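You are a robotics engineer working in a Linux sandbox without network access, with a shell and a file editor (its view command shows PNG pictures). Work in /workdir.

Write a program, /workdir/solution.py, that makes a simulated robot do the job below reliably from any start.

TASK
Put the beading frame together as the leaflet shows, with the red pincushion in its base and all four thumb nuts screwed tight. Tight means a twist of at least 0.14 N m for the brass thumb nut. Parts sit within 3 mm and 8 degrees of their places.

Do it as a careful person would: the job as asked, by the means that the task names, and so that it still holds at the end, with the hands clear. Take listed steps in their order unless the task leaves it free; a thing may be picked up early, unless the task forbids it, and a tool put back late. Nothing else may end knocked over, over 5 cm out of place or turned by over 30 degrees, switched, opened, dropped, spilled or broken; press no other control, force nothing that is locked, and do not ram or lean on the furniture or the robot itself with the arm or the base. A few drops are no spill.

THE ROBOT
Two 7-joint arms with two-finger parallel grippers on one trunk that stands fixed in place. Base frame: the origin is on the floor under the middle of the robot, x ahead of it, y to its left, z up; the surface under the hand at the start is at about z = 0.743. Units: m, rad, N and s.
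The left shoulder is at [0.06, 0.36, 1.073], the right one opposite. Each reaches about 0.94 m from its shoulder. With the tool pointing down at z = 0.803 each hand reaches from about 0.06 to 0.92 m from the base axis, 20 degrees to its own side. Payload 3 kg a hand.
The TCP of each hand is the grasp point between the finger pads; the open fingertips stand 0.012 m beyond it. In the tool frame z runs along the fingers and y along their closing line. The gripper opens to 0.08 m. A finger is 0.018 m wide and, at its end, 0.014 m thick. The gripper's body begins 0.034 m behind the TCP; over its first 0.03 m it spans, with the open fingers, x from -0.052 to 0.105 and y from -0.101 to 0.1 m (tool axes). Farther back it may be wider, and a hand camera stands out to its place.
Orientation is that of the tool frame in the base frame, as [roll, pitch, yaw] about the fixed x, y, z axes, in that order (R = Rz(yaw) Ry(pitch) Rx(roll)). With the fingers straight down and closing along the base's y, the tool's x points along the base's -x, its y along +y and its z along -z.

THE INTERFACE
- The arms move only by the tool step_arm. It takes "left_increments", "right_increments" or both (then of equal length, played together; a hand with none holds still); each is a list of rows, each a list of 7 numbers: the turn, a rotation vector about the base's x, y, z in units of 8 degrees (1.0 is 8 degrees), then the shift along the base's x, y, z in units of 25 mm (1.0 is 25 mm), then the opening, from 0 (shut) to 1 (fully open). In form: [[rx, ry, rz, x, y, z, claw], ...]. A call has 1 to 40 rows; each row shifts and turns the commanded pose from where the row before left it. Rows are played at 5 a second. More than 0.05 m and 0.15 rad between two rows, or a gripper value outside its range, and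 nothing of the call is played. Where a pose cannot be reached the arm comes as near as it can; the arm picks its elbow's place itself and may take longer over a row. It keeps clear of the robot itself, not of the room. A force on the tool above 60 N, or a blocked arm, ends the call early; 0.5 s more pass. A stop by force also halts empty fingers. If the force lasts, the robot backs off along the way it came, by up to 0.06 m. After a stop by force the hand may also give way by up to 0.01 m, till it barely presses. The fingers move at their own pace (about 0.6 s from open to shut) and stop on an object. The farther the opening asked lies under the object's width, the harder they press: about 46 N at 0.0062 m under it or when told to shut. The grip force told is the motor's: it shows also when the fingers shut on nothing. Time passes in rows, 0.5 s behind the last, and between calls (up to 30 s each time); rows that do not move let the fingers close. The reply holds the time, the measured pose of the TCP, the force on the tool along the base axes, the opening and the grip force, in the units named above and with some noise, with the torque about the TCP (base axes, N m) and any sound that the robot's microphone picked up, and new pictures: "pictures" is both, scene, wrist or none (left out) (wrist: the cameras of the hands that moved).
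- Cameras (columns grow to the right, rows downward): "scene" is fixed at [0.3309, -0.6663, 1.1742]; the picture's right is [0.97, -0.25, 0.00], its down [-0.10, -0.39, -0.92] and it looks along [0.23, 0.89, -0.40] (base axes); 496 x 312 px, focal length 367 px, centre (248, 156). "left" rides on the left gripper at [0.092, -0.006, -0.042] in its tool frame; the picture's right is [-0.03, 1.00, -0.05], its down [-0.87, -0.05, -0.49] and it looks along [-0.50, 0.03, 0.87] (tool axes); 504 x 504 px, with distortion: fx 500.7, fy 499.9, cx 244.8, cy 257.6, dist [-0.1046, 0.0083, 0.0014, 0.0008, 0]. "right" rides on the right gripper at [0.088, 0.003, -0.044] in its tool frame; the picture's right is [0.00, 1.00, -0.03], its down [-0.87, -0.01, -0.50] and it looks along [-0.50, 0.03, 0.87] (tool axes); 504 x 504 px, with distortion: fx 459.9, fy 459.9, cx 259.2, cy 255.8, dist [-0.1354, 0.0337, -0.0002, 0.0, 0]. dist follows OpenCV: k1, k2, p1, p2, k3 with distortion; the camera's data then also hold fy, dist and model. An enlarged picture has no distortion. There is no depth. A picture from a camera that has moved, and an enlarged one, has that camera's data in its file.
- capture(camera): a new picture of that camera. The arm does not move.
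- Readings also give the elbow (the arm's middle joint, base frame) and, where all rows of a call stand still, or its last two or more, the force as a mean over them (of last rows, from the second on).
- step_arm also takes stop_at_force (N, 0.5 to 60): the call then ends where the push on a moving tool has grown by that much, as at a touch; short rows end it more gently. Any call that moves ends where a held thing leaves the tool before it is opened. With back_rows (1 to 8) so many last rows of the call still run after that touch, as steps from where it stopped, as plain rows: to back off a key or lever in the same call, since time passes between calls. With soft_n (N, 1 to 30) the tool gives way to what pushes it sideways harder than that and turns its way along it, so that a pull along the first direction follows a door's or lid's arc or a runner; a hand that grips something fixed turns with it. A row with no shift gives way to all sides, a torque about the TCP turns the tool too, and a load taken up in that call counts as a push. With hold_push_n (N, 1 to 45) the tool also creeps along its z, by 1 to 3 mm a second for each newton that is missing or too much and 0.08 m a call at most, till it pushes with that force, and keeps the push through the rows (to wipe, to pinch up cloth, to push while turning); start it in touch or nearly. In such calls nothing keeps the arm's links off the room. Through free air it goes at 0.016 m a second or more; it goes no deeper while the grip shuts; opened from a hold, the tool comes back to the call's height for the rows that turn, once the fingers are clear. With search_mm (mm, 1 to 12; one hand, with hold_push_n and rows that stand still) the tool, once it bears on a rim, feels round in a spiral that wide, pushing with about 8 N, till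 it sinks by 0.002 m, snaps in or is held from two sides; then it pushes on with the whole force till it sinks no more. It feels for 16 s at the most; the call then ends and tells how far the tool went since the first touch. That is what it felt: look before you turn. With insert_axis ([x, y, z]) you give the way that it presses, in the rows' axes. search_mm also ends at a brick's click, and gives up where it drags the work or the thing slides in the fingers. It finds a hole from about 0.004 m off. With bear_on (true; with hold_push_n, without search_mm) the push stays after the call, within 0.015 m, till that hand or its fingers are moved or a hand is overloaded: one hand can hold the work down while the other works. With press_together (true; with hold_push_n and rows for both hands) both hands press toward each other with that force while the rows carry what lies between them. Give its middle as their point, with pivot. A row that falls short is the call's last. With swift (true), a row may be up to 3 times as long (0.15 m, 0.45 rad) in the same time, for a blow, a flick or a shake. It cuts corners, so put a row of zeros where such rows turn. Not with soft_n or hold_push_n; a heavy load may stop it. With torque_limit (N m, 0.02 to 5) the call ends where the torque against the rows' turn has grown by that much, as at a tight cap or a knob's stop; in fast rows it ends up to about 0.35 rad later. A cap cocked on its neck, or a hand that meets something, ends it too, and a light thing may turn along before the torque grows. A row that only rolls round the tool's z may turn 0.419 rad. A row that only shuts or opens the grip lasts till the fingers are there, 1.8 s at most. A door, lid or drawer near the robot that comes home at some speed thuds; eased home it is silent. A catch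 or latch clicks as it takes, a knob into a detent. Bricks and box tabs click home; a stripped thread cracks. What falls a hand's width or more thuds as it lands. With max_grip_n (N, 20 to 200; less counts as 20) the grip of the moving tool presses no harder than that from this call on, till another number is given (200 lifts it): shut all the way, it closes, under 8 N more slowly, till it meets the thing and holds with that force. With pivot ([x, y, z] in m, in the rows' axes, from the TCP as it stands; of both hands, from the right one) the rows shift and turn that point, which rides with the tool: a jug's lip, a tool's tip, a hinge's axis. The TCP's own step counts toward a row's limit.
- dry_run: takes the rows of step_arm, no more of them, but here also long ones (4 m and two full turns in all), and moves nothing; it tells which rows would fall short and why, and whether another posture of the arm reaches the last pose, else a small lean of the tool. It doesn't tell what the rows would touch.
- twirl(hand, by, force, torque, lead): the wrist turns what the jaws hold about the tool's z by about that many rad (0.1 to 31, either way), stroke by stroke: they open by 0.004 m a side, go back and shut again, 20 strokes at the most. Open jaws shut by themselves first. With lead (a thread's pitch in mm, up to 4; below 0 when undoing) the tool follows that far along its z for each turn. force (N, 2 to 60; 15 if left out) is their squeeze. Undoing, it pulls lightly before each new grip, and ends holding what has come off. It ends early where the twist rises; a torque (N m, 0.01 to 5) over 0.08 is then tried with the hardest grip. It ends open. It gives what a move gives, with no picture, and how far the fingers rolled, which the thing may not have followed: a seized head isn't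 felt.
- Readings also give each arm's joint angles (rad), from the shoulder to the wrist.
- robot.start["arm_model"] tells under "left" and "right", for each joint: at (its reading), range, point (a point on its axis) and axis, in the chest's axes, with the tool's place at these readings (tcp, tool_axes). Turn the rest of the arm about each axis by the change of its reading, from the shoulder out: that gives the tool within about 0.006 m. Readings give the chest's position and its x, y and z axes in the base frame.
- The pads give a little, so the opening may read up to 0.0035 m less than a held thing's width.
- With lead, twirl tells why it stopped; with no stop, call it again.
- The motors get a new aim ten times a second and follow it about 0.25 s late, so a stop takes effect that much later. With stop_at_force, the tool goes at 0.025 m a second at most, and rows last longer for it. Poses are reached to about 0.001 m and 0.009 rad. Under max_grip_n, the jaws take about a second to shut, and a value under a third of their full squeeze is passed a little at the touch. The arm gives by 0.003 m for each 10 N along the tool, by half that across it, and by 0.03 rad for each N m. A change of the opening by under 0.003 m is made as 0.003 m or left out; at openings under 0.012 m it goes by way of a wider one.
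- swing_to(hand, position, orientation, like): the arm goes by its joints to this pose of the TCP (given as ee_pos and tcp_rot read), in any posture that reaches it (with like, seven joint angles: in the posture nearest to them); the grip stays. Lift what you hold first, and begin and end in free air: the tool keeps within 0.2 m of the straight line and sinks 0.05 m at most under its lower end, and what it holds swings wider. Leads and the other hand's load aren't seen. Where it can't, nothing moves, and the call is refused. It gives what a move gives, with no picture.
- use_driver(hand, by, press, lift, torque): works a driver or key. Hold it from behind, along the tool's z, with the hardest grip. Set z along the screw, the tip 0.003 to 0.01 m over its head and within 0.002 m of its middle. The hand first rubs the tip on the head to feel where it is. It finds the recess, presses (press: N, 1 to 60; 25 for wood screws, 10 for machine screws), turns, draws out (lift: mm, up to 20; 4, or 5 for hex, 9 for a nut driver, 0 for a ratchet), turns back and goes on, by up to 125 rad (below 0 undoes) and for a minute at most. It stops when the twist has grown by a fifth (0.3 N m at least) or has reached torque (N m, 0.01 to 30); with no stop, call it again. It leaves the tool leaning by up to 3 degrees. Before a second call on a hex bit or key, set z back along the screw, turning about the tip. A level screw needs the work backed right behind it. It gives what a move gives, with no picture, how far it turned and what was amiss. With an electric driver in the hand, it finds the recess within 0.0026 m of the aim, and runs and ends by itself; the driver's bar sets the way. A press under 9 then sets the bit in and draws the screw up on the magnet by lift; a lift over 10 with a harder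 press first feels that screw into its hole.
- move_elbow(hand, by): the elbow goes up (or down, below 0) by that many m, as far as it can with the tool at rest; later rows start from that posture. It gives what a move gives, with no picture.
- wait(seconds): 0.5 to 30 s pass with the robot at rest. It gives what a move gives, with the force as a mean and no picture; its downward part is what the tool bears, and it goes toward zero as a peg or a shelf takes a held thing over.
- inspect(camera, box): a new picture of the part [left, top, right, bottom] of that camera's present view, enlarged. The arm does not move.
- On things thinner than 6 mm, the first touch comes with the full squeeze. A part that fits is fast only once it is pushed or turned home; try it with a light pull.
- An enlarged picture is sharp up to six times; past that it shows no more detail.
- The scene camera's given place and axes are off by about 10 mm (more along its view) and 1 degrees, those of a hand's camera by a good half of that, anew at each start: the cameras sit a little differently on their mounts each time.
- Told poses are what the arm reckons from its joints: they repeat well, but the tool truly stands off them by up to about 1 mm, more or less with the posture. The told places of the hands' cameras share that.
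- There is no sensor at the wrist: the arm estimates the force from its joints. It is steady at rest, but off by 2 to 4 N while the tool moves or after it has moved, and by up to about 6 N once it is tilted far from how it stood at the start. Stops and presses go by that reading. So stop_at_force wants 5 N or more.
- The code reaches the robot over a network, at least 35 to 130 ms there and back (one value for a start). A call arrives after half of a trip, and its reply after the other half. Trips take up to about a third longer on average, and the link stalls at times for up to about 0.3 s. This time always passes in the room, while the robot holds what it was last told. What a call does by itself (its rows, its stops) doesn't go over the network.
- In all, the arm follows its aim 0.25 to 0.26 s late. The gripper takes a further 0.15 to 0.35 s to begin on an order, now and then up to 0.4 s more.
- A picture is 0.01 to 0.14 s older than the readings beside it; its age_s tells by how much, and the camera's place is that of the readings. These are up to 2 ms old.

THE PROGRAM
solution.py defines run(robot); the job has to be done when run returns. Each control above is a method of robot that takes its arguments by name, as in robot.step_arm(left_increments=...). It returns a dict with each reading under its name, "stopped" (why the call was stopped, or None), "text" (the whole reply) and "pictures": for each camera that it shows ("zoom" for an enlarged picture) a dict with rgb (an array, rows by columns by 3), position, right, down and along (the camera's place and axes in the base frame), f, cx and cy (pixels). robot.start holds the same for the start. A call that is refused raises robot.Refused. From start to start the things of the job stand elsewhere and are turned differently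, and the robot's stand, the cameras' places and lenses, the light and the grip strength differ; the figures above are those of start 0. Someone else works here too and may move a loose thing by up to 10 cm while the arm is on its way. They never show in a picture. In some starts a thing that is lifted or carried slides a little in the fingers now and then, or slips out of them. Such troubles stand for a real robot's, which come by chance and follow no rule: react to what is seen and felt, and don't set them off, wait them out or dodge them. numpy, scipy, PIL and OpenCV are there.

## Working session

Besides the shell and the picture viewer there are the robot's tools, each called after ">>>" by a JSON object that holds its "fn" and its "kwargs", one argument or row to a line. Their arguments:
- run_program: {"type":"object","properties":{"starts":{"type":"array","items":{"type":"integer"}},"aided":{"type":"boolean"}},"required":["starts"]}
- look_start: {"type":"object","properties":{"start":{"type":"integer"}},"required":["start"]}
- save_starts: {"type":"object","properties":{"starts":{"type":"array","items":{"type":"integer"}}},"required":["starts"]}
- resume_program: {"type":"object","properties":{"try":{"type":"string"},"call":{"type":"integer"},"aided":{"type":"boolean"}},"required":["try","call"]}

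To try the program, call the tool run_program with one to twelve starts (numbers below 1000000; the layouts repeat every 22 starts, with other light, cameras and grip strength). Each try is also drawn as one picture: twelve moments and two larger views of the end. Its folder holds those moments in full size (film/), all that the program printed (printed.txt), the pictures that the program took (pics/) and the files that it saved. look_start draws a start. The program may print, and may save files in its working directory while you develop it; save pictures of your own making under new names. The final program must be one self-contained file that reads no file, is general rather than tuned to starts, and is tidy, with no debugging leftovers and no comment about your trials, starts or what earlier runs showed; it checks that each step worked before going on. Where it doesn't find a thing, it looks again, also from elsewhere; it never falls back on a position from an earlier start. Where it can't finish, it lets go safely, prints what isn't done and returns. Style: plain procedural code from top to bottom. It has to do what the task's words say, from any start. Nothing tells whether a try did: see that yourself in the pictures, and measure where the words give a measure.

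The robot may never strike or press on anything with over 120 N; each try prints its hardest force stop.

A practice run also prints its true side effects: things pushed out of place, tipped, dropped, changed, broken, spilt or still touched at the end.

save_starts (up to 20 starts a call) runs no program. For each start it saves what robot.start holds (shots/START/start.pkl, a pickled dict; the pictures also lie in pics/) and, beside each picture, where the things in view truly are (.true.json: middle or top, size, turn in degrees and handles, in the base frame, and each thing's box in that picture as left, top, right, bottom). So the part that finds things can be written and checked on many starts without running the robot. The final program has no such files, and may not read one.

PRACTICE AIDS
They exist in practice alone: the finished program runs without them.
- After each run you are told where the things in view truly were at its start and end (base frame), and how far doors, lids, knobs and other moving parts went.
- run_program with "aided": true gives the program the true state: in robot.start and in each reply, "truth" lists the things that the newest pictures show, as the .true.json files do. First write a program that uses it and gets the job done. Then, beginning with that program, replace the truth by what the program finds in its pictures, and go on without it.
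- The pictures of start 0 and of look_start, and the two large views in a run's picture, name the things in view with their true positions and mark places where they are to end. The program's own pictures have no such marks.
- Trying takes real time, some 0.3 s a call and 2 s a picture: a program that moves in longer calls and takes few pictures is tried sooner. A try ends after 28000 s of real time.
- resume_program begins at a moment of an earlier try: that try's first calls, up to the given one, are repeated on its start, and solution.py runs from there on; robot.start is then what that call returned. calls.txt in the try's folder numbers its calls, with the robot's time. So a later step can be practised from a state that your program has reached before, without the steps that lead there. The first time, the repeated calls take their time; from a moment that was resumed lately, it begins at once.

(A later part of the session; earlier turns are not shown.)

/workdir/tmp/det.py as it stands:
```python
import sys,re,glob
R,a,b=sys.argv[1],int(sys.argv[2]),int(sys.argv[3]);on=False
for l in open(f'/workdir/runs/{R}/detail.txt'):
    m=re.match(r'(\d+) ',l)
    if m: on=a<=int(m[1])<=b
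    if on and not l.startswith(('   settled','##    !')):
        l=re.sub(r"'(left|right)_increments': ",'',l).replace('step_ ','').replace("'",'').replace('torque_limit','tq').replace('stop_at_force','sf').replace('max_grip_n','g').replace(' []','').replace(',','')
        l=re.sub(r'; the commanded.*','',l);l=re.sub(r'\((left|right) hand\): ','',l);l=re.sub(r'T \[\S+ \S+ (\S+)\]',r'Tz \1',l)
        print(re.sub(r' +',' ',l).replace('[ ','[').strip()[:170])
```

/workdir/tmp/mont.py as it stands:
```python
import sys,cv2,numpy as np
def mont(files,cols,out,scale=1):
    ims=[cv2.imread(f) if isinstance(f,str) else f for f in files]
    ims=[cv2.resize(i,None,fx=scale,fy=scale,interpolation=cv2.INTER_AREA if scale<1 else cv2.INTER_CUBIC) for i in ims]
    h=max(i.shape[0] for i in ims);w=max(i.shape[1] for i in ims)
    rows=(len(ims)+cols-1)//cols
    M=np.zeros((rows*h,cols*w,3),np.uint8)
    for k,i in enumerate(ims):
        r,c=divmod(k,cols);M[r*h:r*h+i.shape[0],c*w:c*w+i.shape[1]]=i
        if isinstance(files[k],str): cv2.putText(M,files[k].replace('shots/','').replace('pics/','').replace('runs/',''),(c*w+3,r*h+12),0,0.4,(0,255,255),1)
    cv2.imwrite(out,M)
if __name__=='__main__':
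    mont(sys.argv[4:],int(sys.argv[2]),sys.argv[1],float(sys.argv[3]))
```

```bash
cd /workdir && cat src/80_nuts.py src/90_main.py dev/log.py dev/run1.py build.sh tmp/brief.sh tmp/lg.sh
```

```text
# ---------------------------------------------------------------- screwing the nuts down

PITCH = 1 * MM
# A nut runs freely for more than this many radians before it meets the roller.
FREE_RUN = 29.0
TIGHT = 0.14
STROKE_STEP = 2 * np.pi / FOLDS["nut"]


def in_steps(start, end, step):
    return np.linspace(start, end, int(abs(end - start) / step) + 2)[1:]


def start_thread(job, target):
    """Turns the held nut onto the stud that it touches, with a light push. Gives the angle."""
    hand = job["held"]["hand"]
    tools, costs = carrying_poses(job, target)
    able = np.roll(costs < HOPELESS, -costs.argmin())
    angles = in_steps(0, min(np.cumprod(able).sum() - 1, 14) * STROKE_STEP, 0.08)
    tool = shifted(tools[costs.argmin()], (job["aim"][hand][2, 3] - tools[costs.argmin(), 2, 3] - 1.2 * MM) * Z)
    follow(job, hand, shifted(spun(tool, place_of(target), angles), -np.outer(angles / (2 * np.pi) * PITCH, Z)), exact=False, max_grip_n=20)
    return angles[-1]


def plan_stroke(job, hand, seated):
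    """The cost, the first tool pose and the angle of the best stroke, with the fingertips just above the roller."""
    rots = turn(np.arange(-60, 61, 7.5)[:, None] * DEG * Y) @ DOWN
    grasps = pose(-0.003 * rots[:, :, 2], rots)
    grasps = shifted(grasps, -apply(grasps, finger_points(0.0))[..., 2:].min(1) * Z)
    tools = seated @ symmetries("nut")[:, None] @ grasps
    costs = tool_costs(hand, tools, HOLDS["nut"][0] * MM, obstacles(job, {"kind": "nut", "frame": seated}), job["table"])[0]
    steps = stroke_lengths(costs[None])[0]
    totals = costs + np.take_along_axis(costs, (np.arange(len(costs))[:, None] + steps) % len(costs), 0) + 30 / np.maximum(steps, 0.5)
    best = np.unravel_index(totals.argmin(), totals.shape)
    return totals[best], tools[best], steps[best] * STROKE_STEP


def measure_nut(job, hand, seat, rot):
    """The pose that the nut on that stud has once it is down, and how far above that it is now."""
    views = look_at(job, hand, [part_points(job, seated_part(job, seat), 0.02)], rot, 2, nearest=0.15)
    tip, score = measure_stud(job, views, seat_frame(job, legs_under(job, seat)[0]))
    if score < 0.8 * SEEN:
        look_over(job, hand, place_of(job["base"]))
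        raise RuntimeError("the frame is not where it was")
    seated = tip + (seat["local"][2, 3] - STUD_TIP * job["scale"]) * Z
    frame, score = max((fit(views, job["shapes"]["nut"], pose(seated + gap * Z), (3, 2, 1.5, 1, 1), SLACK["nut"])
                        for gap in (0, THREAD_LENGTH / 2, THREAD_LENGTH)), key=lambda found: found[1])
    if score < SEEN or length(place_of(frame)[:2] - seated[:2]) > 0.004:
        seat["doubts"] += 1
        if seat["doubts"] > 1:
            give_up_seat(job, seat)
        look_over(job, hand, place_of(job["base"]))
        raise RuntimeError("the nut is not to be seen on its stud")
    return pose(at_height(place_of(frame), seated[2])), frame[2, 3] - seated[2]


def make_stroke(job, hand, tool, path, grip, torque_limit):
    """Grips the nut, turns it and lets go. Gives the angle, and the twist that the fingers were relieved of."""
    opening, width = job["opening"][hand], HOLDS["nut"][0] * MM * job["scale"]
    settle(job, hand, tool, 0.7 * MM)
    try:
        set_opening(job, hand, 0.0, max_grip_n=grip)
        if abs(job["now"][hand + "_grip_width"] - width) > 0.005:
            raise RuntimeError("the fingers did not close on the nut as they should")
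        stopped = follow(job, hand, path, torque_limit=torque_limit)
        twist = job["now"][hand + "_torque"][2]
    finally:
        set_opening(job, hand, opening, exact=False)
    angle = wrap(-turn_vector(rot_of(job["aim"][hand]) @ rot_of(tool).T)[2] - 2.5) + 2.5
    return angle, torque_limit if stopped else twist - job["now"][hand + "_torque"][2]


def is_tight(twists):
    """Whether the nut has stood well over the twist asked for three times running, or that twist on average for long."""
    return len(twists) >= 3 and min(twists[-3:]) > 1.4 * TIGHT or len(twists) >= 12 and np.mean(twists[-6:]) > TIGHT


def screw_down(job, hand, seat, tool, centre, stroke):
    """Long strokes with a light grip, which slips before the loose base turns, and short firm ones that try the twist."""
    quick, limit = 0.38 if tool[2, 2] < -0.9999 else 0.135, max(seat["turned"], FREE_RUN) + 40
    twists, angle, firm = [], 0.0, seat["turned"] > FREE_RUN
    while not is_tight(twists) and seat["turned"] < limit:
        if angle > 0.3:
            follow(job, hand, spun(job["aim"][hand], centre, -in_steps(0, angle, quick)), exact=False)
            lift_elbow(job, hand)
        if firm:
            angle, twist = make_stroke(job, hand, tool, spun(tool, centre, in_steps(0, 0.14, 0.036)), 200, 0.45)
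            twists = twists + [twist] if max(twists[-1:] + [twist]) > 0.55 * TIGHT else []
        else:
            free = seat["turned"] < FREE_RUN
            angle, _ = make_stroke(job, hand, shifted(tool, 0.8 * PITCH * Z * free),
                                   spun(tool, centre, in_steps(0, stroke, quick if free else 0.135)), 20, 0.45 if free else 0.3)
        seat["turned"] += max(angle, 0.5)
        firm = bool(twists) or not firm and seat["turned"] > FREE_RUN
    return is_tight(twists)


def tighten(job, seat):
    """Screws a started nut down and makes sure that it is down and tight."""
    plans = {hand: plan_stroke(job, hand, seat_frame(job, seat)) for hand in HANDS}
    hand = min(HANDS, key=lambda hand: plans[hand][0] + 0.8 * parked(job, hand))
    park(job, OTHER[hand])
    seated, _ = measure_nut(job, hand, seat, rot_of(plans[hand][1]))
    cost, tool, stroke = plan_stroke(job, hand, seated)
    if cost >= HOPELESS:
        raise RuntimeError("there is no room to turn the nut")
    job["opening"][hand] = HOLDS["nut"][0] * MM * job["scale"] + 0.01
    travel(job, hand, raised(hand, tool, 0.03))
    try:
        if move(job, hand, tool, stop_at_force=10):
            raise RuntimeError("something kept the fingers from the nut")
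        tight = screw_down(job, hand, seat, tool, place_of(seated), stroke)
    finally:
        move(job, hand, raised(hand, job["aim"][hand], 0.05), exact=False)
    gap = measure_nut(job, hand, seat, rot_of(job["aim"][hand]))[1]
    if gap > 0.7 * THREAD_LENGTH and not tight:
        seat["turned"] = 0.0
    if gap > 0.002 or not tight:
        raise RuntimeError("the nut is not down and tight")
    seat["done"] = True




# ---------------------------------------------------------------- the job

SEARCH_PLACES = np.array([(0, 0, 0), (-0.22, 0, 0), (-0.2, -0.3, 0), (0.08, -0.3, 0), (-0.2, 0.3, 0), (0.08, 0.3, 0)])


def list_seats(scale):
    """The places of the parts on the base, in the order of the leaflet."""
    corners = list(itertools.product((-95, 95), (-65, 65)))
    places = ([("cushion", 0, 0, 0, 0)] + [("leg", x, y, 0, 0) for x, y in corners] + [("slat", x, 0, 65, 90) for x in (-95, 95)]
              + [("roller", 0, y, 76, 0) for y in (-65, 65)] + [("nut", x, y, 89, 0) for x, y in corners])
    return [{"kind": kind, "local": pose(np.multiply(place, scale * MM), turn(heading * DEG * Z)), "filled": False, "done": False}
            for kind, *place, heading in places]


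def get_to_know(job):
    """Finds the base, calibrates the cameras on it, and finds the parts and what stands round them."""
    for hand in HANDS:
        move(job, hand, within_reach(hand, shifted(job["aim"][hand], Z * (1.16 - job["aim"][hand][2, 3]))))
    views, base = survey(job)
    if base is None:
        raise RuntimeError("the base is not to be seen")
    closer = []
    for hand in ("right", "left"):
        park(job, OTHER[hand])
        closer += views_round_base(job, hand, base)
    if not calibrate(job, views + closer, base):
        raise RuntimeError("the cameras could not be calibrated on the base")
    job.update(seats=list_seats(job["scale"]), loose=[], mistaken=[], searches=0, last_seen=place_of(job["base"]),
               grasps={kind: list_grasps(job, kind) for kind in COUNTS})
    look_over_table(job, views)


def seek(job):
    """Looks for missing parts: where one was last seen, then over the whole table, then closely round the base."""
    count = job["searches"]
    job["searches"] += 1
    if count == 1:
        return look_over_table(job, survey(job)[0])
    place = job["last_seen"] if count in (0, 2) else place_of(job["base"]) + SEARCH_PLACES[(count - 3) % len(SEARCH_PLACES)]
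    return look_over(job, "left" if place[1] > (0.25 if count == 2 else 0) else "right", place)


def next_step(job):
    if "maps" not in job:
        return get_to_know(job)
    if held := job["held"]:
        held["tries"] += 1
        fits = not held["stopover"] and carrying_poses(job, entry_frame(job, held["seat"]))[1].min() < HOPELESS
        return mount(job) if fits and held["tries"] <= 3 else set_aside(job)
    undone = [seat for seat in job["seats"] if not seat["done"]]
    if started := [seat for seat in undone if seat["filled"]]:
        return tighten(job, started[0])
    seats = [seat for seat in undone if seat["kind"] == undone[0]["kind"]]
    parts = [part for part in job["loose"] if part["kind"] == undone[0]["kind"]]
    if len(parts) < len(seats) and job["searches"] < (3 if parts else 3 + len(SEARCH_PLACES)):
        return seek(job)
    if not parts:
        raise RuntimeError(f"a {undone[0]['kind']} is nowhere to be seen")
    return take(job, (len(undone) == len(job["seats"]) - 1 and plan_clearing(job)) or plan_next(job, parts, seats))


def left_to_do(job):
    return [seat["kind"] for seat in job.get("seats") or list_seats(1.0) if not seat["done"]]


def run(robot):
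    job, troubles = new_job(robot), 0
    for _ in range(150):
        if not left_to_do(job) or troubles >= 25:
            break
        try:
            next_step(job)
        except (RuntimeError, robot.Refused) as trouble:
            print(f"Trouble: {trouble}.")
            troubles += 1
    for step, *arguments in [(set_aside,)] * bool(job["held"]) + [(park, hand) for hand in HANDS]:
        try:
            step(job, *arguments)
        except (RuntimeError, robot.Refused) as trouble:
            print(f"Trouble: {trouble}.")
    print(f"Not done: {', '.join(left_to_do(job))}." if left_to_do(job) else "The frame is together and its four nuts are tight.")




import pickle,time as _t,os as _os
np.set_printoptions(precision=1,suppress=True,linewidth=250)
_LOG=open('log.txt','w');_DET=open('detail.txt','w');_N=[0];_V=open('views.seq','wb');_T0=_t.time();_TR={}
_NM={'cushion':'red pincushion','leg':'frame leg','slat':'side slat','roller':'taped roller','nut':'brass thumb nut'}
def log(*a):
    print(_N[0],*a,file=_LOG,flush=True);print('##',*a,file=_DET,flush=True)
def _d(a,b):
    return '%s %s'%((place_of(b)-place_of(a))*1e3,turn_vector(rot_of(b)@rot_of(a).T)/DEG)
_call=call
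def call(job,control,**k):
    r=_call(job,control,**k);_N[0]+=1
    h=k.get('hand') or k.get('camera') or ('left' if 'left_increments' in k else 'right' if 'right_increments' in k else job.get('_h','left'));job['_h']=h
    ex=[l for l in r['text'].split('\n') if not l.startswith(('left_','right_','chest','left joints','right joints','clock','stops so far'))]
    if control!='inspect' and (control!='wait' or ex): print(_N[0],job['now'].get('clock'),control[:5],h[0],{a:(len(b) if 'incr' in a else b) for a,b in k.items()},np.array(job['now'][h+'_ee_pos'])*1e3,'F',job['now'][h+'_wrist_force'],'T',job['now'][h+'_torque'],'w',job['now'][h+'_grip_width'],ex,file=_DET,flush=True)
    for l in ex:
        if control!='inspect' and not any(s in l for s in('as much as was asked','so far','arm can: row 1','torque grew')): log('   !',l[:150])
    return r
_picture=picture
def picture(job,hand,*a,**k):
    v=_picture(job,hand,*a,**k);v['n']=_N[0];v['tool']=tool_pose(job,hand);v['truth']=job['now'].get('truth');v['held']=job['held'] and dict(job['held'])
    pickle.dump({k:(cv2.imencode('.png',x)[1] if k=='rgb' else np.packbits(x>0) if k=='open' else x) for k,x in v.items()},_V);_V.flush()
    return v
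def _wrap(name,after):
    f=globals()[name]
    def g(*a,**k):
        pre=a[0]['held']['frame'] if name=='check_hold' else None
        r=f(*a,**k);after(r if pre is None else pre,*a,**k);return r
    globals()[name]=g
_F=[None]
def _fit(r,*a,**k): _F.append(r);del _F[:-30]
_wrap('fit',_fit)
_wrap('examine',lambda r,job,v,kind,g:log('  examine',kind,(place_of(r[0])-place_of(g))*1e3,'tilt %.0f'%(np.arccos(np.clip(r[0][2,2],-1,1))/DEG),'%.2f'%r[1]))
_wrap('study',lambda p,*a:log('TAKE',p['part']['kind'],p['hand'],place_of(p['tool'])*1e3,'cost %.1f tilt %.0f open %.0f'%(p['cost'],np.arccos(min(1,-p['tool'][2,2]))/DEG,p['opening']*1e3),'stopover' if p['stopover'] else ''))
_wrap('check_hold',lambda pre,job:log('  hold',_d(pre,job['held']['frame']),'%.2f'%_TR['h'],'w',job['now'][job['held']['hand']+'_grip_width']))
_wrap('measure_seat',lambda r,job,h,seat,rot:log('  seat',place_of(r)*1e3,_d(seat_frame(job,seat),r),'%.2f %.2f'%(_F[-2][1],_F[-1][1]),'tilt %.0f'%(np.arccos(min(1,-rot[2,2]))/DEG)))
_wrap('settle',lambda r,job,h,tool,*a,**k:print('   settled',r,_d(tool,tool_pose(job,h)),file=_DET))
_wrap('lower',lambda r,job,tool,t,e:log('  lower',_d(tool,tool_pose(job,job['held']['hand']))))
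_wrap('check_seat',lambda r,job,h,seat:log('  sits',_d(seat_frame(job,seat),_F[-1][0]),'%.2f'%_F[-1][1],'t',job['now']['clock'],'real %.0f'%(_t.time()-_T0)))
_wrap('take_stock',lambda r,job,*a:log('stock',place_of(job['base'])*1e3,'%.4f'%job['scale'],[(p['kind'][0],round(p['score']*100)) for p in job['loose']]))
_wrap('fit_hold',lambda r,*a:_TR.update(h=r[1]))
_wrap('start_thread',lambda r,*a:log('  started %.1f'%r))
_wrap('measure_nut',lambda r,job,h,seat,rot:log('  nut',h,(place_of(r[0])-place_of(seat_frame(job,seat)))*1e3,'gap %.1f turned %.1f tilt %.0f'%(r[1]*1e3,seat['turned'],np.arccos(min(1,-rot[2,2]))/DEG),_TR.pop('r',''),'t',job['now']['clock'],'real %.0f'%(_t.time()-_T0)))
_wrap('make_stroke',lambda r,*a:_TR.update(r=_TR.get('r','')+(' L%.1f:%.0f'%(r[0],r[1]*100) if a[4]==20 else ' %.0f'%(r[1]*100))))
def _save(job,name):
    pickle.dump({k:v for k,v in job.items() if k not in('robot','maps','shapes')}|{'things':np.float16(job.get('things',0))},open(name,'wb'))
def _restore(robot,path):
    job=pickle.load(open(path,'rb'));job['robot']=robot;job['now'].update(robot.start);job['things']=np.float32(job['things'])
    job['shapes']={k:make_shape(d,job['scale'],True) for k,d in DRAWINGS.items()};job['grasps']={k:list_grasps(job,k) for k in COUNTS};job['maps']=obstacles(job);_N[0]=int(path.split('ck')[-1][:-4]);return job

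_next=next_step;_run=run
def next_step(job):
    try: _next(job)
    except Exception as e:
        log('TROUBLE',repr(e));_TR['bad']=_TR.get('bad',0)+1
        if _TR['bad']>=9: raise KeyError('too many')
        raise
    finally: _save(job,f'ck{_N[0]}.pkl')
def print(*a,**k):
    import builtins
    builtins.print(*a,**k) if k else None if a[0].startswith('Trouble') else (log(*a),builtins.print(*a))
def run(robot):
    try: _run(robot)
    except Exception:
        import traceback;log(traceback.format_exc()[-500:])
    import resource;log('peak MB',resource.getrusage(resource.RUSAGE_SELF).ru_maxrss//1024,'cpu %.0f'%_t.process_time())
#!/bin/bash
cd /workdir; cat src/*.py "$@" > solution.py; python3 -m py_compile solution.py
#!/bin/bash
cd /workdir/runs; R=${1:-$(ls | tail -1 | cut -d_ -f1)}
for d in ${R}_*; do echo "== $d $(grep -o 'real [0-9]*' $d/log.txt | tail -1)"; grep -E "TROUBLE|heard|first touch|Error|peak|done|together|stopover" $d/log.txt | sed 's/RuntimeError//;s/  */ /g;s/\[ /[/g;s/, approached as far as the arm can//' | cut -c1-150; done
#!/bin/bash
# lg.sh RUN a b [width]
awk -v a=$2 -v b=$3 '$1>=a && $1<=b' /workdir/runs/$1/log.txt | sed "s/RuntimeError//;s/  */ /g;s/\[ /[/g;s/ \]/]/g;s/('\(.\)', \([0-9]*\)),\?/\1\2/g;s/ t [0-9.]* real [0-9]*//" | grep -v -E "so far|as far as the arm can: row 1$|examine cushion.* 0\.[01].$" | cut -c1-${4:-170}
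```

```bash
cd /workdir && for s in 4 1 10 15 12; do echo == $s; grep "nut .*gap" runs/022_start$s/log.txt | sed 's/  */ /g;s/ t [0-9.]* real.*//' | grep ' L' | sed -E 's/( L[0-9.]+:-?[0-9]+){6} L/ .. L/' | cut -c1-330; done; ls runs/022_start4/ck*; cat dev/n2.py dev/e4.py
```

```text
== 4
746 nut right [1.1 0.6 0.8] gap -0.0 turned 53.1 tilt 0 .. L4.2:3 0 L4.2:3 1 L4.2:9 2 L4.2:17 17 21 11 18 16 18 14 17 13 15 17 16
902 nut right [0.4 0.8 0.6] gap 0.6 turned 50.6 tilt 0 .. L4.2:2 2 L4.2:0 1 L4.2:2 13 1 2 L4.2:15 20 19 21 20 23
1037 nut right [1. 1.1 0.6] gap 0.1 turned 47.5 tilt 0 .. L4.2:2 1 L4.2:2 1 L4.2:1 1 L4.2:7 29 28 30
1437 nut left [ 0.2 -0.7 0.3] gap -0.4 turned 67.7 tilt 23 .. L1.8:-1 L1.8:14 L1.8:2 L1.8:7 L1.8:4 L1.8:4 L1.8:-11 L1.8:2 L1.8:-3 L1.8:-2 2 L1.8:-5 1 L1.8:6 4 L1.8:-1 2 L1.8:8 2 L1.8:7 2 L1.8:1 -6 L1.8:1 10 21 9 17 6 10 14 15 15 6 18 15 11 13 13 12 14 16 13 14 10 13 10 18 9 9 15 13 13 11 11 10 10 10 15 14 3 14 23 11 15 14 12
== 1
665 nut left [-0.3 -0.8 0. ] gap 0.7 turned 43.9 tilt 0 .. L4.2:-4 1 L4.2:-3 2 L4.2:19 24 23 59
813 nut right [-0.4 0.3 1.1] gap 0.6 turned 44.3 tilt 0 .. L4.2:0 4 L4.2:2 4 L4.1:30 19 21 45 45
960 nut left [ 2.5 -0.7 -0.2] gap 0.4 turned 44.6 tilt 0 .. L4.2:-1 1 L4.2:1 1 L3.9:30 11 17 20 31 45
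1102 nut left [ 2.4 1.2 -0. ] gap 0.6 turned 44.4 tilt 0 .. L4.2:4 1 L4.2:-3 1 L4.2:15 18 35 45 45
== 10
691 nut left [ 0.6 -0.3 0.5] gap 0.3 turned 37.4 tilt 0 .. L4.2:14 2 L1.5:30 20 17 26 45 45
872 nut right [0.8 0.3 0.8] gap 0.3 turned 37.5 tilt 0 .. L4.2:3 5 L2.9:30 11 2 2 L0.4:30 23 22 23
992 nut left [0.3 0.2 0.3] gap -0.0 turned 36.4 tilt 0 .. L4.2:-10 1 L1.5:30 23 34 45
1109 nut left [-0.1 -0.9 0.2] gap 0.4 turned 36.5 tilt 0 .. L4.2:-4 2 L1.5:30 42 24 29
== 15
744 nut right [-0.9 3.5 0.3] gap 0.1 turned 40.2 tilt 0 .. L4.2:2 2 L4.2:3 4 L0.5:30 45 45 29
877 nut left [-0.1 1.3 0.6] gap -0.1 turned 40.5 tilt 0 .. L4.2:-1 1 L4.2:0 6 L0.8:30 45 45 45
1004 nut left [1.9 1.3 0.9] gap -0.4 turned 40.3 tilt 0 .. L4.2:6 1 L4.2:-6 4 L0.6:30 45 39 43
1136 nut left [1.4 3. 1.2] gap -0.3 turned 40.5 tilt 0 .. L4.2:-9 1 L4.2:3 0 L2.3:30 45 45 39
== 12
691 nut left [-0.7 -0.6 -0.3] gap 1.4 turned 34.3 tilt 0 .. L4.0:45 26 45 45
816 nut right [-0. -0.3 1.3] gap 0.4 turned 33.4 tilt 0 .. L3.1:45 54 45 45
933 nut left [-0.5 -0.9 -0.5] gap 1.7 turned 34.3 tilt 0 .. L3.0:45 3 L0.1:30 45 45 45
1096 nut left [-0.4 -0.5 0.3] gap 0.3 turned 33.5 tilt 0 .. L4.2:-2 1 L1.6:30 45 45 45
runs/022_start4/ck1037.pkl
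runs/022_start4/ck1056.pkl
runs/022_start4/ck1073.pkl
runs/022_start4/ck120.pkl
runs/022_start4/ck1437.pkl
runs/022_start4/ck144.pkl
runs/022_start4/ck164.pkl
runs/022_start4/ck192.pkl
runs/022_start4/ck215.pkl
runs/022_start4/ck241.pkl
runs/022_start4/ck263.pkl
runs/022_start4/ck292.pkl
runs/022_start4/ck311.pkl
runs/022_start4/ck336.pkl
runs/022_start4/ck361.pkl
runs/022_start4/ck387.pkl
runs/022_start4/ck408.pkl
runs/022_start4/ck435.pkl
runs/022_start4/ck459.pkl
runs/022_start4/ck468.pkl
runs/022_start4/ck494.pkl
runs/022_start4/ck523.pkl
runs/022_start4/ck551.pkl
runs/022_start4/ck576.pkl
runs/022_start4/ck600.pkl
runs/022_start4/ck616.pkl
runs/022_start4/ck746.pkl
runs/022_start4/ck766.pkl
runs/022_start4/ck788.pkl
runs/022_start4/ck902.pkl
runs/022_start4/ck924.pkl
runs/022_start4/ck94.pkl
runs/022_start4/ck944.pkl
def run(robot):
    job=_restore(robot,'/workdir/runs/013_start0/ck590.pkl');h='right';_N[0]=613
    job['held']=None;job['aim'][h]=tool_pose(job,h);job['opening'][h]=.036
    T=rolled(h,np.array([.5408,.0860,.8625]),-Z,-2.5)
    if job['now']['right_joint angles'][6]>9: pass
    log(wrist_roll(h,job['aim'][h]),job['now']['right_joint angles'][6])
    T=pose(place_of(T),turn(turn_between(job['aim'][h][:3,2],-Z))@rot_of(job['aim'][h])@turn(-1.0*Z))
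    settle(job,h,T)
    def step(a):
        follow(job,h,[job['aim'][h]@pose(rot=turn(a*Z))],exact=False);t1=job['now'][h+'_torque'][2]
        call(job,'wait',seconds=.6);t2=job['now'][h+'_torque'][2]
        picture(job,h);p=place_of(job['_target'])
        log('cmd %.1f lag %.3f'%(turn_vector(rot_of(T).T@rot_of(job['aim'][h]))[2]/DEG,turn_vector(rot_of(tool_pose(job,h)).T@rot_of(job['aim'][h]))[2]),t2,[t['yaw'] for t in job['now']['truth'] if 'base' in t['name'] or length(p-t['centre'])<.06])
    set_opening(job,h,0,max_grip_n=200);log('shut')
    for i in range(22): step(-.04)
    for i in range(30): step(.04)

def run(robot):
    job=new_job(robot);h='left';F=open('log.txt','w')
    def show(t):
        J=joint_axes(job,h);s=shoulder(h);line=unit(J[5][1]-s);e=J[3][1]-s;side=unit(np.cross(Z,line))
        print(t,'sw %.0f'%(np.arctan2(dot(e,side),dot(e,np.cross(line,side)))/DEG),np.round(job['now'][h+'_elbow'],2),np.round(job['now'][h+'_joint angles'],2),'err %.1f'%(length(place_of(tool_pose(job,h)-job['aim'][h]))*1e3),job['now']['clock'],file=F,flush=True)
    def lift(): call(job,'move_elbow',hand=h,by=.4);show('  lift');job['aim'][h]=tool_pose(job,h)
    def swing():
        T=job['aim'][h];q=list(job['now'][h+'_joint angles']);w=arm_shape(h,place_of(T),T[:3,2])[1]-shoulder(h);q[0]=float(np.arctan2(w[1],w[0]));q[2]=q[4]=0
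        call(job,'swing_to',hand=h,position=place_of(T).tolist(),orientation=Rotation.from_matrix(rot_of(T)).as_euler('xyz').tolist(),like=q);show('  swing')
    def go(p,r): move(job,h,rolled(h,np.array(p),-Z,r),exact=False);show(f'go {p} {r}')
    move(job,'right',pose([.4,-.36,1.2],DOWN));show('start')
    for fix in(None,lift,swing):
        for p,r in(([.7,.2,1.1],0),([.7,.2,1.1],-3),([.4,.36,1.2],0),([.5,.2,1.15],1.5),([.4,.36,1.2],0)):
            go(p,r)
            if fix: fix()
    go([.31,.38,1.5],0);go([.45,.1,1.2],0);go([.4,.4,1.2],0)
```

```bash
cd /workdir && cat src/50_relief.py src/55_find.py
```

```text
# ---------------------------------------------------------------- the heights of everything on the table

def new_area(corner, size, cell):
    """A grid of cells on the table, with the homography from (column, row) to (x, y)."""
    return {"corner": np.asarray(corner), "cell": cell, "counts": tuple(int(round(side / cell)) for side in size),
            "mapping": np.array([[0, cell, corner[0]], [cell, 0, corner[1]], [0, 0, 1]])}


def cell_places(area):
    return np.moveaxis(np.indices(area["counts"]), 0, -1) * area["cell"] + area["corner"]


def warped(image, mapping, counts, how=cv2.INTER_LINEAR):
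    return cv2.warpPerspective(image, mapping, counts[1::-1], flags=how | cv2.WARP_INVERSE_MAP)


def at_height(places, z):
    return np.concatenate([places[..., :2], np.broadcast_to(np.asarray(z)[..., None], places.shape[:-1] + (1,))], -1)


def level_mapping(view, z, shrink=1):
    """The homography from (x, y) at height z to the pixels of the shrunk picture."""
    centre = (view["centre"] + 0.5) / shrink - 0.5
    lens = np.array([[view["f"] / shrink, 0, centre[0]], [0, view["f"] / shrink, centre[1]], [0, 0, 1]])
    return lens @ rot_of(view["frame"]).T @ np.c_[X, Y, z * Z - place_of(view["frame"])]


def surface_heights(view, others, table, top):
    """Per pixel of the shrunk picture: the height at which the other pictures match it best, and whether they do."""
    above = view["frame"][2, 3] - table
    nearness = np.r_[np.arange(0.36, 0.9, 0.03), np.arange(1, 1 / max(1 - top / above, 0.3), 8 / view["f"])]
    levels, costs = table + above - above / nearness, []
    for z in levels:
        back, misfits = inverse(level_mapping(view, z, 3)), []
        for other in others:
            seen = warped(other["small"], level_mapping(other, z, 3) @ back, view["small"].shape)
            change = seen - view["small"]
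            broad = cv2.blur(change, (9, 9))
            misfit = abs(change - broad) + 0.5 * np.maximum(abs(broad) - np.float32([0.12, 0.06, 0.08, 0]), 0)
            misfit = np.minimum(cv2.transform(misfit, np.float32([[1, 1, 1, 0]])), 0.25)
            misfits.append(np.where(seen[..., 3] > 0.99, cv2.blur(misfit, (5, 5)), np.float32(0.09)))
        cost = np.sort(misfits, axis=0)[:3].mean(0)
        costs.append(0.6 * cost + 0.4 * cv2.blur(cost, (13, 13)) + 0.004 * (abs(z - table) > 1e-4))
    return np.float32(np.dstack([levels[np.argmin(costs, axis=0)], (np.min(costs, axis=0) < 0.085) * view["small"][..., 3]]))


def measure_relief(views, area, table, top):
    """The area with the heights of what stands on it. What no picture shows to be free counts as taken."""
    for view in views:
        shrunk = cv2.resize(np.float32(view["rgb"]), None, fx=1 / 3, fy=1 / 3, interpolation=cv2.INTER_AREA)
        view["small"] = np.dstack([cv2.GaussianBlur(np.log(shrunk + 20) @ MIX.T, (0, 0), 0.7), cv2.erode(cv2.resize(view["open"], shrunk.shape[1::-1]), np.ones((9, 9)))])
    even_out(views, at_height(cell_places(area)[::3, ::3], table))
    levels, step = np.linspace(top / 30, top, 30, retstep=True)
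    free, taken = np.zeros((2, len(levels), *area["counts"]), np.float32)
    for view in views:
        others = sorted(views, key=lambda other: length(place_of(other["frame"]) - place_of(view["frame"])))[1:8]
        surface = surface_heights(view, others, table, top)
        for index, level in enumerate(levels):
            mapping = level_mapping(view, table + level, 3) @ area["mapping"]
            height, sure = cv2.split(warped(surface, mapping, area["counts"], cv2.INTER_NEAREST))
            over = (table + level - height) / step
            free[index] += sure * (over > 0.5)
            taken[index] += sure * (over <= 0.5) * np.where(over > -3, 1, 0.15)
    solid = (taken > free) & (taken >= 2)
    unseen = np.cumprod(free <= taken, axis=0) > 0
    heights = ndimage.median_filter(((solid | unseen) * levels[:, None, None]).max(0), 3)
    return {**area, "heights": table + heights}


def even_out(views, places):
    """Takes the differences of exposure and colour cast out of the shrunk pictures."""
    pixels = [project(view, places) for view in views]
    shades_seen = [sample(view["small"], (where + 0.5) / 3 - 0.5)[..., :3] for view, where in zip(views, pixels)]
    inside = [in_picture(view, where) for view, where in zip(views, pixels)]
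    rows, gaps = [np.ones(len(views))], [np.zeros(3)]
    for a, b in itertools.combinations(range(len(views)), 2):
        if (both := inside[a] & inside[b]).sum() > 200:
            rows.append(np.eye(len(views))[a] - np.eye(len(views))[b])
            gaps.append(np.median((shades_seen[a] - shades_seen[b])[both], axis=0))
    for view, cast in zip(views, np.linalg.lstsq(np.array(rows), np.array(gaps), rcond=None)[0]):
        view["small"][..., :3] -= cast


# ---------------------------------------------------------------- finding the parts

# The ways a part can rest: its turn from upright in degrees, and the number of headings worth trying.
RESTS = {"cushion": [(0, 1), (67, 16), (90, 16), (180, 1)], "leg": [(0, 24), (90, 60)], "slat": [(0, 120), (90, 120)],
         "roller": [(0, 180), (90, 180)], "base": [(0, 240)],
         "nut": [(0, 1), (180, 1), (90, 16), (40, 12), (140, 12)]}
# How far a fit may turn (rad) and shift (m) a part from its guess, in the part's own axes.
SLACK = {kind: (*turns, 0.005, 0.005, 0.005) for kind, turns in (
    ("cushion", (0.04, 0.12, 0.01)), ("leg", (0.05, 0.05, 0.3)), ("slat", (0.05, 0.1, 0.1)),
    ("roller", (0.3, 0.1, 0.1)), ("nut", (0.1, 0.1, 0.01)), ("base", (1e-6, 1e-6, 0.05)))}
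COUNTS = {"cushion": 1, "leg": 4, "slat": 2, "roller": 2, "nut": 4}
# How many turns about its own z leave a part looking the same; round parts are given 24.
FOLDS = {"cushion": 24, "leg": 4, "slat": 2, "roller": 2, "nut": 24, "base": 2}


def resting(shape, rot, place):
    """The pose in which the shape, so turned, stands on the place with its main body over it."""
    lowest = (shape["points"] @ rot[2]).min()
    return pose(place - (rot @ shape["solids"][0][1]) * [1, 1, 0] - lowest * Z, rot)


def middle_of(job, part):
    return apply(part["frame"], job["shapes"][part["kind"]]["solids"][0][1])


def edge_spectra(views, area, table, levels):
    """Per level, the Fourier transform of the edges that the pictures share there, as doubled angles."""
    total = [np.zeros((*area["counts"], 3), np.float32) for _ in levels]
    for view in views:
        to_picture = level_mapping(view, table, 1) @ area["mapping"]
        blur = 0.6 * area["cell"] * view["f"] / (view["frame"][2, 3] - table)
        flat = warped(shades(dict(view), blur), to_picture, area["counts"])
        valid = cv2.erode(warped(view["open"], to_picture, area["counts"]), np.ones((5, 5)))
        slope = cv2.Sobel(flat, -1, 0, 1) / 4 + 1j * cv2.Sobel(flat, -1, 1, 0) / 4
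        edge = (slope ** 2).sum(-1) / ((abs(slope) ** 2).sum(-1) + 14.0 ** 2) * valid
        field = np.float32(np.dstack([edge.real, edge.imag, valid]))
        for layer, z in zip(total, levels):
            layer += warped(field, inverse(to_picture) @ level_mapping(view, z, 1) @ area["mapping"], area["counts"])
    for index, layer in enumerate(total):
        total[index] = fft2((layer[..., 0] + 1j * layer[..., 1]) / (layer[..., 2] + np.float32(0.5)))
    return total


def match_outline(shape, rots, spectra, area, table, levels):
    """Poses in which the outline of the shape, as seen from above, best matches the shared edges."""
    best, source = np.zeros(area["counts"], np.float32), np.zeros(area["counts"], int)
    frames = []
    for rot in rots:
        frame = resting(shape, rot, table * Z)
        points, across, _ = visible_edges(shape, frame, np.array([0.01, 0.02, 50]))
        level = abs(points[:, 2] - np.quantile(points[:, 2], 0.3)) < 0.009
        points, across = points[level], across[level]
        stencil, cells = np.zeros(area["counts"], np.complex64), points[:, :2] / area["cell"]
        for corner in grid([0, 1], [0, 1]):
            near = np.floor(cells).astype(int) + corner
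            np.add.at(stencil, tuple((near % area["counts"]).T),
                      np.prod(1 - abs(cells - near), axis=1) * (across[:, 0] + 1j * across[:, 1]) ** 2 / len(points))
        stencil = np.conj(fft2(stencil))
        for spectrum, rise in zip(spectra, levels - np.median(points[:, 2])):
            if -0.003 < rise < 0.032:
                score = ifft2(spectrum * stencil).real
                source[score > best] = len(frames)
                best = np.maximum(best, score)
                frames.append(shifted(frame, rise * Z))
    return [(best[cell], shifted(frames[source[cell]], at_height(area["corner"] + np.multiply(cell, area["cell"]), 0)))
            for cell in zip(*peaks(best, 9, 150))]


def match_studs(job, views, area):
    """Poses of legs that would stand under the thin upright steel things in the pictures."""
    total, count = np.zeros((2, *area["counts"]), np.float32)
    for view in views:
        size = 2 * int(0.007 * view["f"] / (view["frame"][2, 3] - job["table"] - 0.1)) + 1
        yellow = cv2.GaussianBlur(np.log(np.float32(view["rgb"]) + 20) @ MIX[2], (0, 0), size / 12)
        steel = np.minimum(cv2.morphologyEx(yellow, cv2.MORPH_BLACKHAT, np.ones((size, size))), 0.25)
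        for rise in (0.084, 0.09, 0.096, 0.102):
            mapping = level_mapping(view, job["table"] + rise * job["scale"]) @ area["mapping"]
            total += warped(steel * view["open"], mapping, area["counts"])
            count += warped(view["open"], mapping, area["counts"])
    places = cell_places(area)[peaks(total / (count + 3), 11, 12)]
    return [pose(at_height(place, job["table"] + 0.02 * job["scale"]), turn(heading * DEG * Z)) for place in places for heading in (0, 30, 60)]


def redness(view):
    if "redness" not in view:
        red, green, blue = cv2.split(np.log(np.float32(view["rgb"]) + 10))
        view["redness"] = np.clip((red - green - 0.5 * abs(green - blue) - 0.35) / 0.3, 0, 1) * view["open"]
    return view["redness"]


def match_red(job, views, area):
    """The middles of the round red things that the pictures share."""
    rises, scores = np.array([0.015, 0.025, 0.035, 0.047]), []
    for rise in rises:
        total = sum(warped(np.dstack([redness(view), view["open"]]), level_mapping(view, job["table"] + rise) @ area["mapping"], area["counts"])
                    for view in views)
        share = total[..., 0] / (total[..., 1] + 0.5)
        scores.append(cv2.GaussianBlur(share, (0, 0), 6) - 1.3 * cv2.GaussianBlur(share, (0, 0), 15))
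    best, level = np.max(scores, axis=0), np.argmax(scores, axis=0)
    return [at_height(cell_places(area)[cell], job["table"] + rises[level[cell]]) for cell in zip(*peaks(best, 21, 12)) if best[cell] > 0.06]


def red_middle(views, place):
    """Where the lines of sight to the middles of the red patches round the place meet."""
    for _ in range(3):
        sums, pull = 0.02 * np.eye(3), 0.02 * place
        for view in views:
            eye, red = place_of(view["frame"]), redness(view)
            pixels = np.argwhere(red > 0.5)[:, ::-1]
            pixels = pixels[length(pixels - project(view, place)) < 0.03 * view["f"] / length(place - eye)]
            if len(pixels) > 20:
                sight = unit(on_level(view, (pixels.min(0) + pixels.max(0) + 2 * pixels.mean(0)) / 4, place[2]) - eye)
                sums, pull = sums + np.eye(3) - np.outer(sight, sight), pull + eye - dot(eye, sight) * sight
        place = np.linalg.solve(sums, pull)
    return place


def red_match(views, shape, frame):
    """From 0 to 1: how well the red in the pictures covers the pincushion's ball and nothing else round it."""
    both, either = 0.0, 1.0
    for view in views:
        eye, middle = apply(inverse(frame), place_of(view["frame"])), shape["solids"][0][1]
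        rays = unit(middle + rotate(inverse(frame) @ view["frame"], grid(*[np.linspace(-0.033, 0.033, 20)] * 2, [0])) - eye)
        points = eye + rays * (length(middle - eye) + np.linspace(-0.04, 0.015, 23))[:, None, None]
        ball, wood = (distance_to(solids, points) < 0 for solids in (shape["solids"][:1], shape["solids"][1:]))
        ends = apply(frame, points[-1])
        expected, seen = (ball > np.cumsum(wood, axis=0)).any(0), sample(redness(view), project(view, ends)) > 0.5
        covered = 0.35 * (ball.any(0) & ~expected & ~seen)
        both += ((expected & seen) + covered)[shows(view, ends)].sum()
        either += ((expected | seen) + covered)[shows(view, ends)].sum()
    return float(np.clip((both / either - 0.35) / 0.35, 0, 1))


def colour_match(views, kind, shape, frame):
    """From 0 to 1: how well the pictures show the colour of that kind of part at the pose."""
    if kind == "cushion":
        return red_match(views, shape, frame)
    _, middle, half = shape["solids"][0]
    points = apply(frame, middle + grid(*[(-0.6, 0.6)] * 3) * half)
    seen = [sample(view["rgb"], pixels)[in_picture(view, pixels)] for view in views for pixels in [project(view, points)]]
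    red, green, blue = np.vstack(seen + [np.zeros((1, 3))]).T + 5.0
    if kind == "nut":
        fits = (green > 1.7 * blue) & (red > 0.95 * green) & (red < 2.3 * green) | (np.minimum(red, green) > 215)
    elif kind == "roller":
        fits = (red < 1.35 * green) & (green < 1.25 * red) & (green < 1.8 * blue) & (blue < 1.25 * green) & (green > 45)
    elif kind == "base":
        fits = red > 0.9 * green
    else:
        fits = (red > green) & (green > 1.08 * blue) & (red < 2.2 * green) & (red > 45)
    return min(1.0, 1.8 * fits.mean())


def views_of(views, place, count=5):
    """The pictures that show the place from nearest."""
    showing = [view for view in views if shows(view, place, 12)]
    return sorted(showing, key=lambda view: length(place_of(view["frame"]) - place))[:count]


def search(job, views, kinds, corner, size):
    """Sightings of parts of those kinds in that region of the table, the most convincing first."""
    area, table = new_area(corner, size, 2 * MM), job["table"]
    levels = table + np.arange(0.008, 0.09, 0.005)
    spectra, sightings = edge_spectra(views, area, table, levels), []
    for place in match_red(job, views, area) if "cushion" in kinds else ():
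        if len(near := views_of(views, place, 4)) > 1:
            sightings.append(dict(zip(("frame", "score"), examine(job, near, "cushion", pose(place - 0.019 * Z))), kind="cushion"))
    for kind in [kind for kind in kinds if kind != "cushion"]:
        shape = job["shapes"][kind]
        guesses = match_studs(job, views, area) if kind == "leg" else []
        for tilt, headings in RESTS[kind]:
            same = FOLDS[kind] if tilt == 0 or kind in ("slat", "roller") else 1
            rots = turn(np.arange(0, 1 / same, 1 / headings)[:, None] * 2 * np.pi * Z) @ turn(tilt * DEG * X)
            matches = [(score * colour_match(views_of(views, place_of(frame)), kind, shape, frame), frame)
                       for score, frame in match_outline(shape, rots, spectra, area, table, levels)]
            guesses += [frame for _, frame in sorted(matches, key=lambda match: -match[0])[:COUNTS.get(kind, 0) + 6]]
        for guess in guesses:
            near = views_of(views, place_of(guess))
            frame, score = fit(near, shape, guess, (6, 5, 4, 3, 2, 2), SLACK[kind])
            sightings.append({"kind": kind, "frame": frame, "score": score * colour_match(near, kind, shape, frame)})
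    return sorted(sightings, key=lambda sighting: -sighting["score"])


def overlaps(job, part, other):
    """Whether two parts would take up the same room."""
    for one, two in ((part, other), (other, part)):
        _, middle, half = job["shapes"][one["kind"]]["solids"][0]
        core = middle + grid(*(np.linspace(-1, 1, 9) * (size - 0.003) for size in half)) * 0.85
        if (distance_to(job["shapes"][two["kind"]]["solids"], apply(inverse(two["frame"]) @ one["frame"], core)) < 0).any():
            return True
    return False


def distinct(job, sightings, known):
    """The sightings that collide neither with a known part nor with a more convincing sighting."""
    kept = []
    for sighting in sightings:
        if not any(overlaps(job, sighting, other) for other in known + kept):
            kept.append(sighting)
    return kept




def levelled(job, kind, frame):
    """A round part's pose with a level x axis, and exactly upright or upside down where it nearly is."""
    if FOLDS[kind] < 24:
        return frame
    axis, middle = frame[:3, 2], job["shapes"][kind]["solids"][0][1]
    tilt = np.arccos(np.round(axis[2]) if abs(axis[2]) > 0.97 else axis[2])
    rot = turn(np.arctan2(axis[0], -axis[1]) * Z) @ turn(tilt * X)
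    return pose(apply(frame, middle) - rot @ middle, rot)


def mark_bonus(job, views, kind, frame):
    """Positive where a nut's hole or the pincushion's green button shows as the pose has it, else negative."""
    shape = job["shapes"][kind]
    if kind == "nut":
        facing = [view for view in views if dot(unit(place_of(frame) - place_of(view["frame"])), frame[:3, 2]) > 0.3]
        return 0.6 * (fit(facing, rims_only(shape), frame, (1, 0.7), [0.001] * 6)[1] - 0.3) if facing else 0.0
    if kind == "cushion":
        button = apply(frame, shape["solids"][-1][1] + ring(8) * 0.003)
        colours = np.vstack([np.float32(sample(view["rgb"], project(view, button))) for view in views])
        return 0.2 * np.mean(colours[:, 1] > colours[:, 0])
    return 0.0


def examine(job, views, kind, guess):
    """The exact pose of a part in close pictures, and how well they confirm it. Tries the ways it may lie."""
    shape = job["shapes"][kind]
    middle = shape["solids"][0][1]
    guesses = [guess]
    if FOLDS[kind] == 24:
        rots = [turn(heading * Z) @ turn(tilt * DEG * X) for tilt, count in RESTS[kind]
                for heading in np.arange(count) * 2 * np.pi / count]
        place = red_middle(views, apply(guess, middle)) if kind == "cushion" else apply(guess, middle)
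        guesses += [resting(shape, rot, at_height(place, max(job["table"], place[2] + ((shape["points"] - middle) @ rot[2]).min()))) for rot in rots]
    elif kind == "roller":
        guesses += [guess @ pose(rot=turn(roll * DEG * X)) for roll in range(20, 180, 20)]
    rough = sorted((fit(views, shape, frame, (7, 5, 3, 2, 1.5), SLACK[kind]) for frame in guesses), key=lambda found: -found[1])
    guesses = [frame for frame, _ in rough[:5]]
    if kind == "nut":
        guesses += [frame @ pose(middle, turn(np.pi * X)) for frame in guesses]
    fine = [fit(views, shape, frame, (3, 2, 1.5, 1, 0.7, 0.7), SLACK[kind]) for frame in guesses]
    frame, score = max(fine, key=lambda found: found[1] + mark_bonus(job, views, kind, found[0]))
    if FOLDS[kind] == 24:
        frame, score = fit(views, shape, levelled(job, kind, frame), (2, 1.5, 1, 0.7), [1e-6] * 3 + [0.003] * 3)
    return frame, score * colour_match(views, kind, shape, frame)
```

```bash
cd /workdir && ls runs/022_start4 | grep -v ^ck; tail -5 runs/022_start4/calls.txt; cat tmp/lib.py | head -60; python3 tmp/det.py 022_start4 715 742 2>&1 | cut -c1-200
```

```text
calls.txt
detail.txt
film
film.png
log.txt
pics
printed.txt
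solution.py
views.seq
1437 2266.4 s inspect
1438 2270.5 s step_arm
1439 2272.2 s move_elbow
1440 2273.1 s step_arm
1441 2275.5 s step_arm
import glob,pickle,sys,time,os
sys.path.insert(0,'/workdir/tmp')
from mont import mont
for _f in sorted(glob.glob('/workdir/src/*.py')): exec(compile(open(_f).read(),_f,'exec'))
np.set_printoptions(precision=3,suppress=True,linewidth=200)
def load(s,name='data.pkl'): return pickle.load(open(sorted(glob.glob(f'/workdir/runs/*_start{s}/{name}'))[-1],'rb'))
def bgr(v): return v['rgb'][...,::-1].copy()
def overlay(v,items,k=1):
    im=cv2.resize(bgr(v),None,fx=k,fy=k,interpolation=cv2.INTER_CUBIC)
    for sh,f in items:
        P=visible_edges(sh,f,place_of(v['frame']))[0]
        for q in project(v,P):
            if abs(q).max()<2000: cv2.circle(im,tuple((((q+.5)*k-.5)*16).astype(int).tolist()),14,(0,255,0),-1,cv2.LINE_AA,4)
    return im
def paramfit(groups,draw,p,reaches=(2,1.5,1,1,.6,.6)):
    p=np.array(p,float)
    for reach in reaches:
        A=[];b=[];w=[]
        for gi,g in enumerate(groups):
            views,f,s=g;sh=make_shape(draw(p+1e-4),s);D=[(make_shape(draw(p+1e-4+1e-6*e),s)['points']-sh['points'])/1e-9 for e in np.eye(len(p))]
            for v,P,N,off,pl,px in collect_edges(views,sh,f,reach*MM):
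                idx=length(apply(inverse(f),P)[:,None]-sh['points']).argmin(1)
                r=np.zeros((len(P),len(p)+6*len(groups)));r[:,:len(p)]=np.array([dot(rotate(f,d[idx]),N) for d in D]).T
                r[:,len(p)+6*gi:len(p)+6*gi+6]=motion_rows(P,N,f);A.append(r);b.append(off);w.append(pl)
        st=robust_step(np.vstack(A),np.concatenate(b),np.concatenate(w),.3*reach*MM,np.r_[[.002]*len(p),np.tile([.03]*3+[.002]*3,len(groups))],0)
        p+=st[:len(p)]*1e3
        for gi,g in enumerate(groups): g[1]=nudged(g[1],st[len(p)+6*gi:len(p)+6*gi+6])
    return p
def data(S):
    D=load(S);job=D['job']
    for v in D['survey']+D['cal']+[v for n in D['near'] for v in n[2]]: v['frame']=v['told']@job['mount_error'][v['hand']];job['held']=None;job['now']={h+'_grip_width':.08 for h in HANDS};v['open']=open_pixels(job,v['hand'],v,v['frame']@inverse(camera_in_tool(job,v['hand'])))
    job['shapes']={k:make_shape(d,job['scale'],True) for k,d in DRAWINGS.items()}
    return D,job
def heat(H,top=.31): return cv2.applyColorMap(np.uint8(np.clip(np.sqrt(np.maximum(H,0)/top),0,1)*255),cv2.COLORMAP_TURBO)
def ortho(views,z,cell=.005):
    P=cell_places(new_area((.1,-.85),(1.1,1.9),cell));A=[]
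    for v in views:
        px=project(v,at_height(P,z));a=sample(bgr(v).astype(np.float32),px);a[~in_picture(v,px)]=np.nan;A.append(a)
    import warnings;warnings.simplefilter('ignore')
    return np.uint8(np.nan_to_num(np.nanmedian(A,0)))
NAMES={'cushion':'red pincushion','leg':'frame leg','slat':'side slat','roller':'taped roller','nut':'brass thumb nut'}
TC={'cushion':9,'leg':36,'slat':0,'roller':0,'nut':0}
def terr(job,truth,p):
    c=apply(p['frame'],Z*TC[p['kind']]*MM*job['scale']);d=[length(c-t['centre']) for t in truth[NAMES[p['kind']]]]
    return int(np.argmin(d)),min(d)*1e3
def run_dir(R): return glob.glob(f'/workdir/runs/{R}')[0]
def views(R,a=0,b=1e9):
    V=[]
    if os.path.exists(run_dir(R)+'/views.pkl'): V=pickle.load(open(run_dir(R)+'/views.pkl','rb'))
    else:
        F=open(run_dir(R)+'/views.seq','rb')
        while F.peek(1): V.append(pickle.load(F))
    V=[v for v in V if a<=v['n']<=b]
    for v in V:
        v['rgb']=cv2.imdecode(v['rgb'],1);h,w=v['rgb'].shape[:2];v['open']=np.float32(np.unpackbits(v['open'])[:h*w].reshape(h,w))
    return {v['n']:v for v in V}
def ck(R,n=None,maps=False):
    L=sorted(int(p.split('ck')[-1][:-4]) for p in glob.glob(run_dir(R)+'/ck*.pkl'));n=max(k for k in L if n is None or k<=n)
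    job=pickle.load(open(run_dir(R)+f'/ck{n}.pkl','rb'));job['things']=np.float32(job['things'])
    job['shapes']={k:make_shape(d,job['scale'],maps) for k,d in DRAWINGS.items()}
715 1141.8 r {2} [683.4 -99.9 868.3] F [1.3 -0.2 1.3] Tz 0.06 w 0.0348
716 1142.7 r {1} [683.5 -100. 868.3] F [1.8 0.9 1.4] Tz 0.02 w 0.0348
717 1143.9 r {1 g: 200} [683.5 -100.1 868.4] F [1.9 0.7 1.7] Tz 0.01 w 0.0227
718 1145.3 r {4 tq: 0.45} [683.6 -100.3 868.7] F [1.5 0.6 1.4] Tz 0.02 w 0.0227
719 1146.3 r {1} [683.6 -100.3 868.7] F [1.7 0.2 1.3] Tz -0.12 w 0.0348
720 1147.3 r {2} [683.5 -99.9 868.2] F [1.2 0.6 -0.6] Tz -0.13 w 0.0348
721 1148.5 r {1 g: 200} [683.4 -100. 868.3] F [1.5 0.3 -1.1] Tz -0.16 w 0.0227
722 1150.3 r {4 tq: 0.45} [683.5 -100.2 868.7] F [2.2 0.2 -1.0] Tz 0.08 w 0.0227
723 1151.5 r {1} [683.5 -100.2 868.8] F [2.1 -0.1 -1.1] Tz -0.09 w 0.0348
724 1152.5 r {2} [683.9 -100.5 868.1] F [0.7 -1.1 0.7] Tz -0.12 w 0.0348
725 1153.7 r {1 g: 200} [683.9 -100.4 868.2] F [0.6 -1.1 1.0] Tz -0.09 w 0.0227
726 1155.1 r {4 tq: 0.45} [683.8 -100.2 868.5] F [0.7 -0.7 -0.7] Tz -0.02 w 0.0227
727 1156.1 r {1} [683.8 -100.2 868.5] F [0.7 -0.7 -0.5] Tz -0.15 w 0.0348
728 1157.1 r {2} [683.7 -100.1 867.8] F [0.8 1.6 -1.9] Tz -0.05 w 0.0348
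729 1158.3 r {1 g: 200} [683.8 -100.1 868.2] F [0.3 1.1 -2.1] Tz 0.04 w 0.0224
730 1159.7 r {4 tq: 0.45} [683.8 -100.1 868.5] F [-0.1 0.9 -0.6] Tz 0.01 w 0.0227
731 1160.7 r {1} [683.7 -100.1 868.2] F [-0.1 1.3 -0.9] Tz -0.14 w 0.0348
732 1161.8 r {2} [683.7 -100.2 868.2] F [2.1 1.8 -1.0] Tz -0.12 w 0.0348
733 1163.0 r {1 g: 200} [683.7 -100.3 868.2] F [2.1 1.8 -1.0] Tz -0.11 w 0.0227
734 1164.4 r {4 tq: 0.45} [683.6 -100. 868.5] F [1.8 0.7 -1.2] Tz 0.07 w 0.0227
735 1165.6 r {1} [683.6 -100. 868.5] F [1.3 0.9 -1.5] Tz -0.1 w 0.0348
736 1166.6 r {2} [683.5 -99.6 868.1] F [-0.3 0.5 0.6] Tz 0.03 w 0.0348
737 1167.6 r {1 g: 200} [683.6 -99.9 868.2] F [0.2 0.2 0.9] Tz 0.06 w 0.0227
738 1169.0 r {4 tq: 0.45} [683.7 -100. 868.6] F [1.1 -1.7 0.1] Tz 0.09 w 0.0227
739 1170.2 r {1} [683.7 -100. 868.6] F [1.0 -1.5 0.2] Tz -0.07 w 0.0348
740 1171.2 r {2} [683.4 -100.1 917.7] F [2.7 1.2 -0.9] Tz -0.11 w 0.0348
741 1172.2 r {2} [665.8 -84.5 944.7] F [1.1 -0.8 0.1] Tz -0.07 w 0.0348
```

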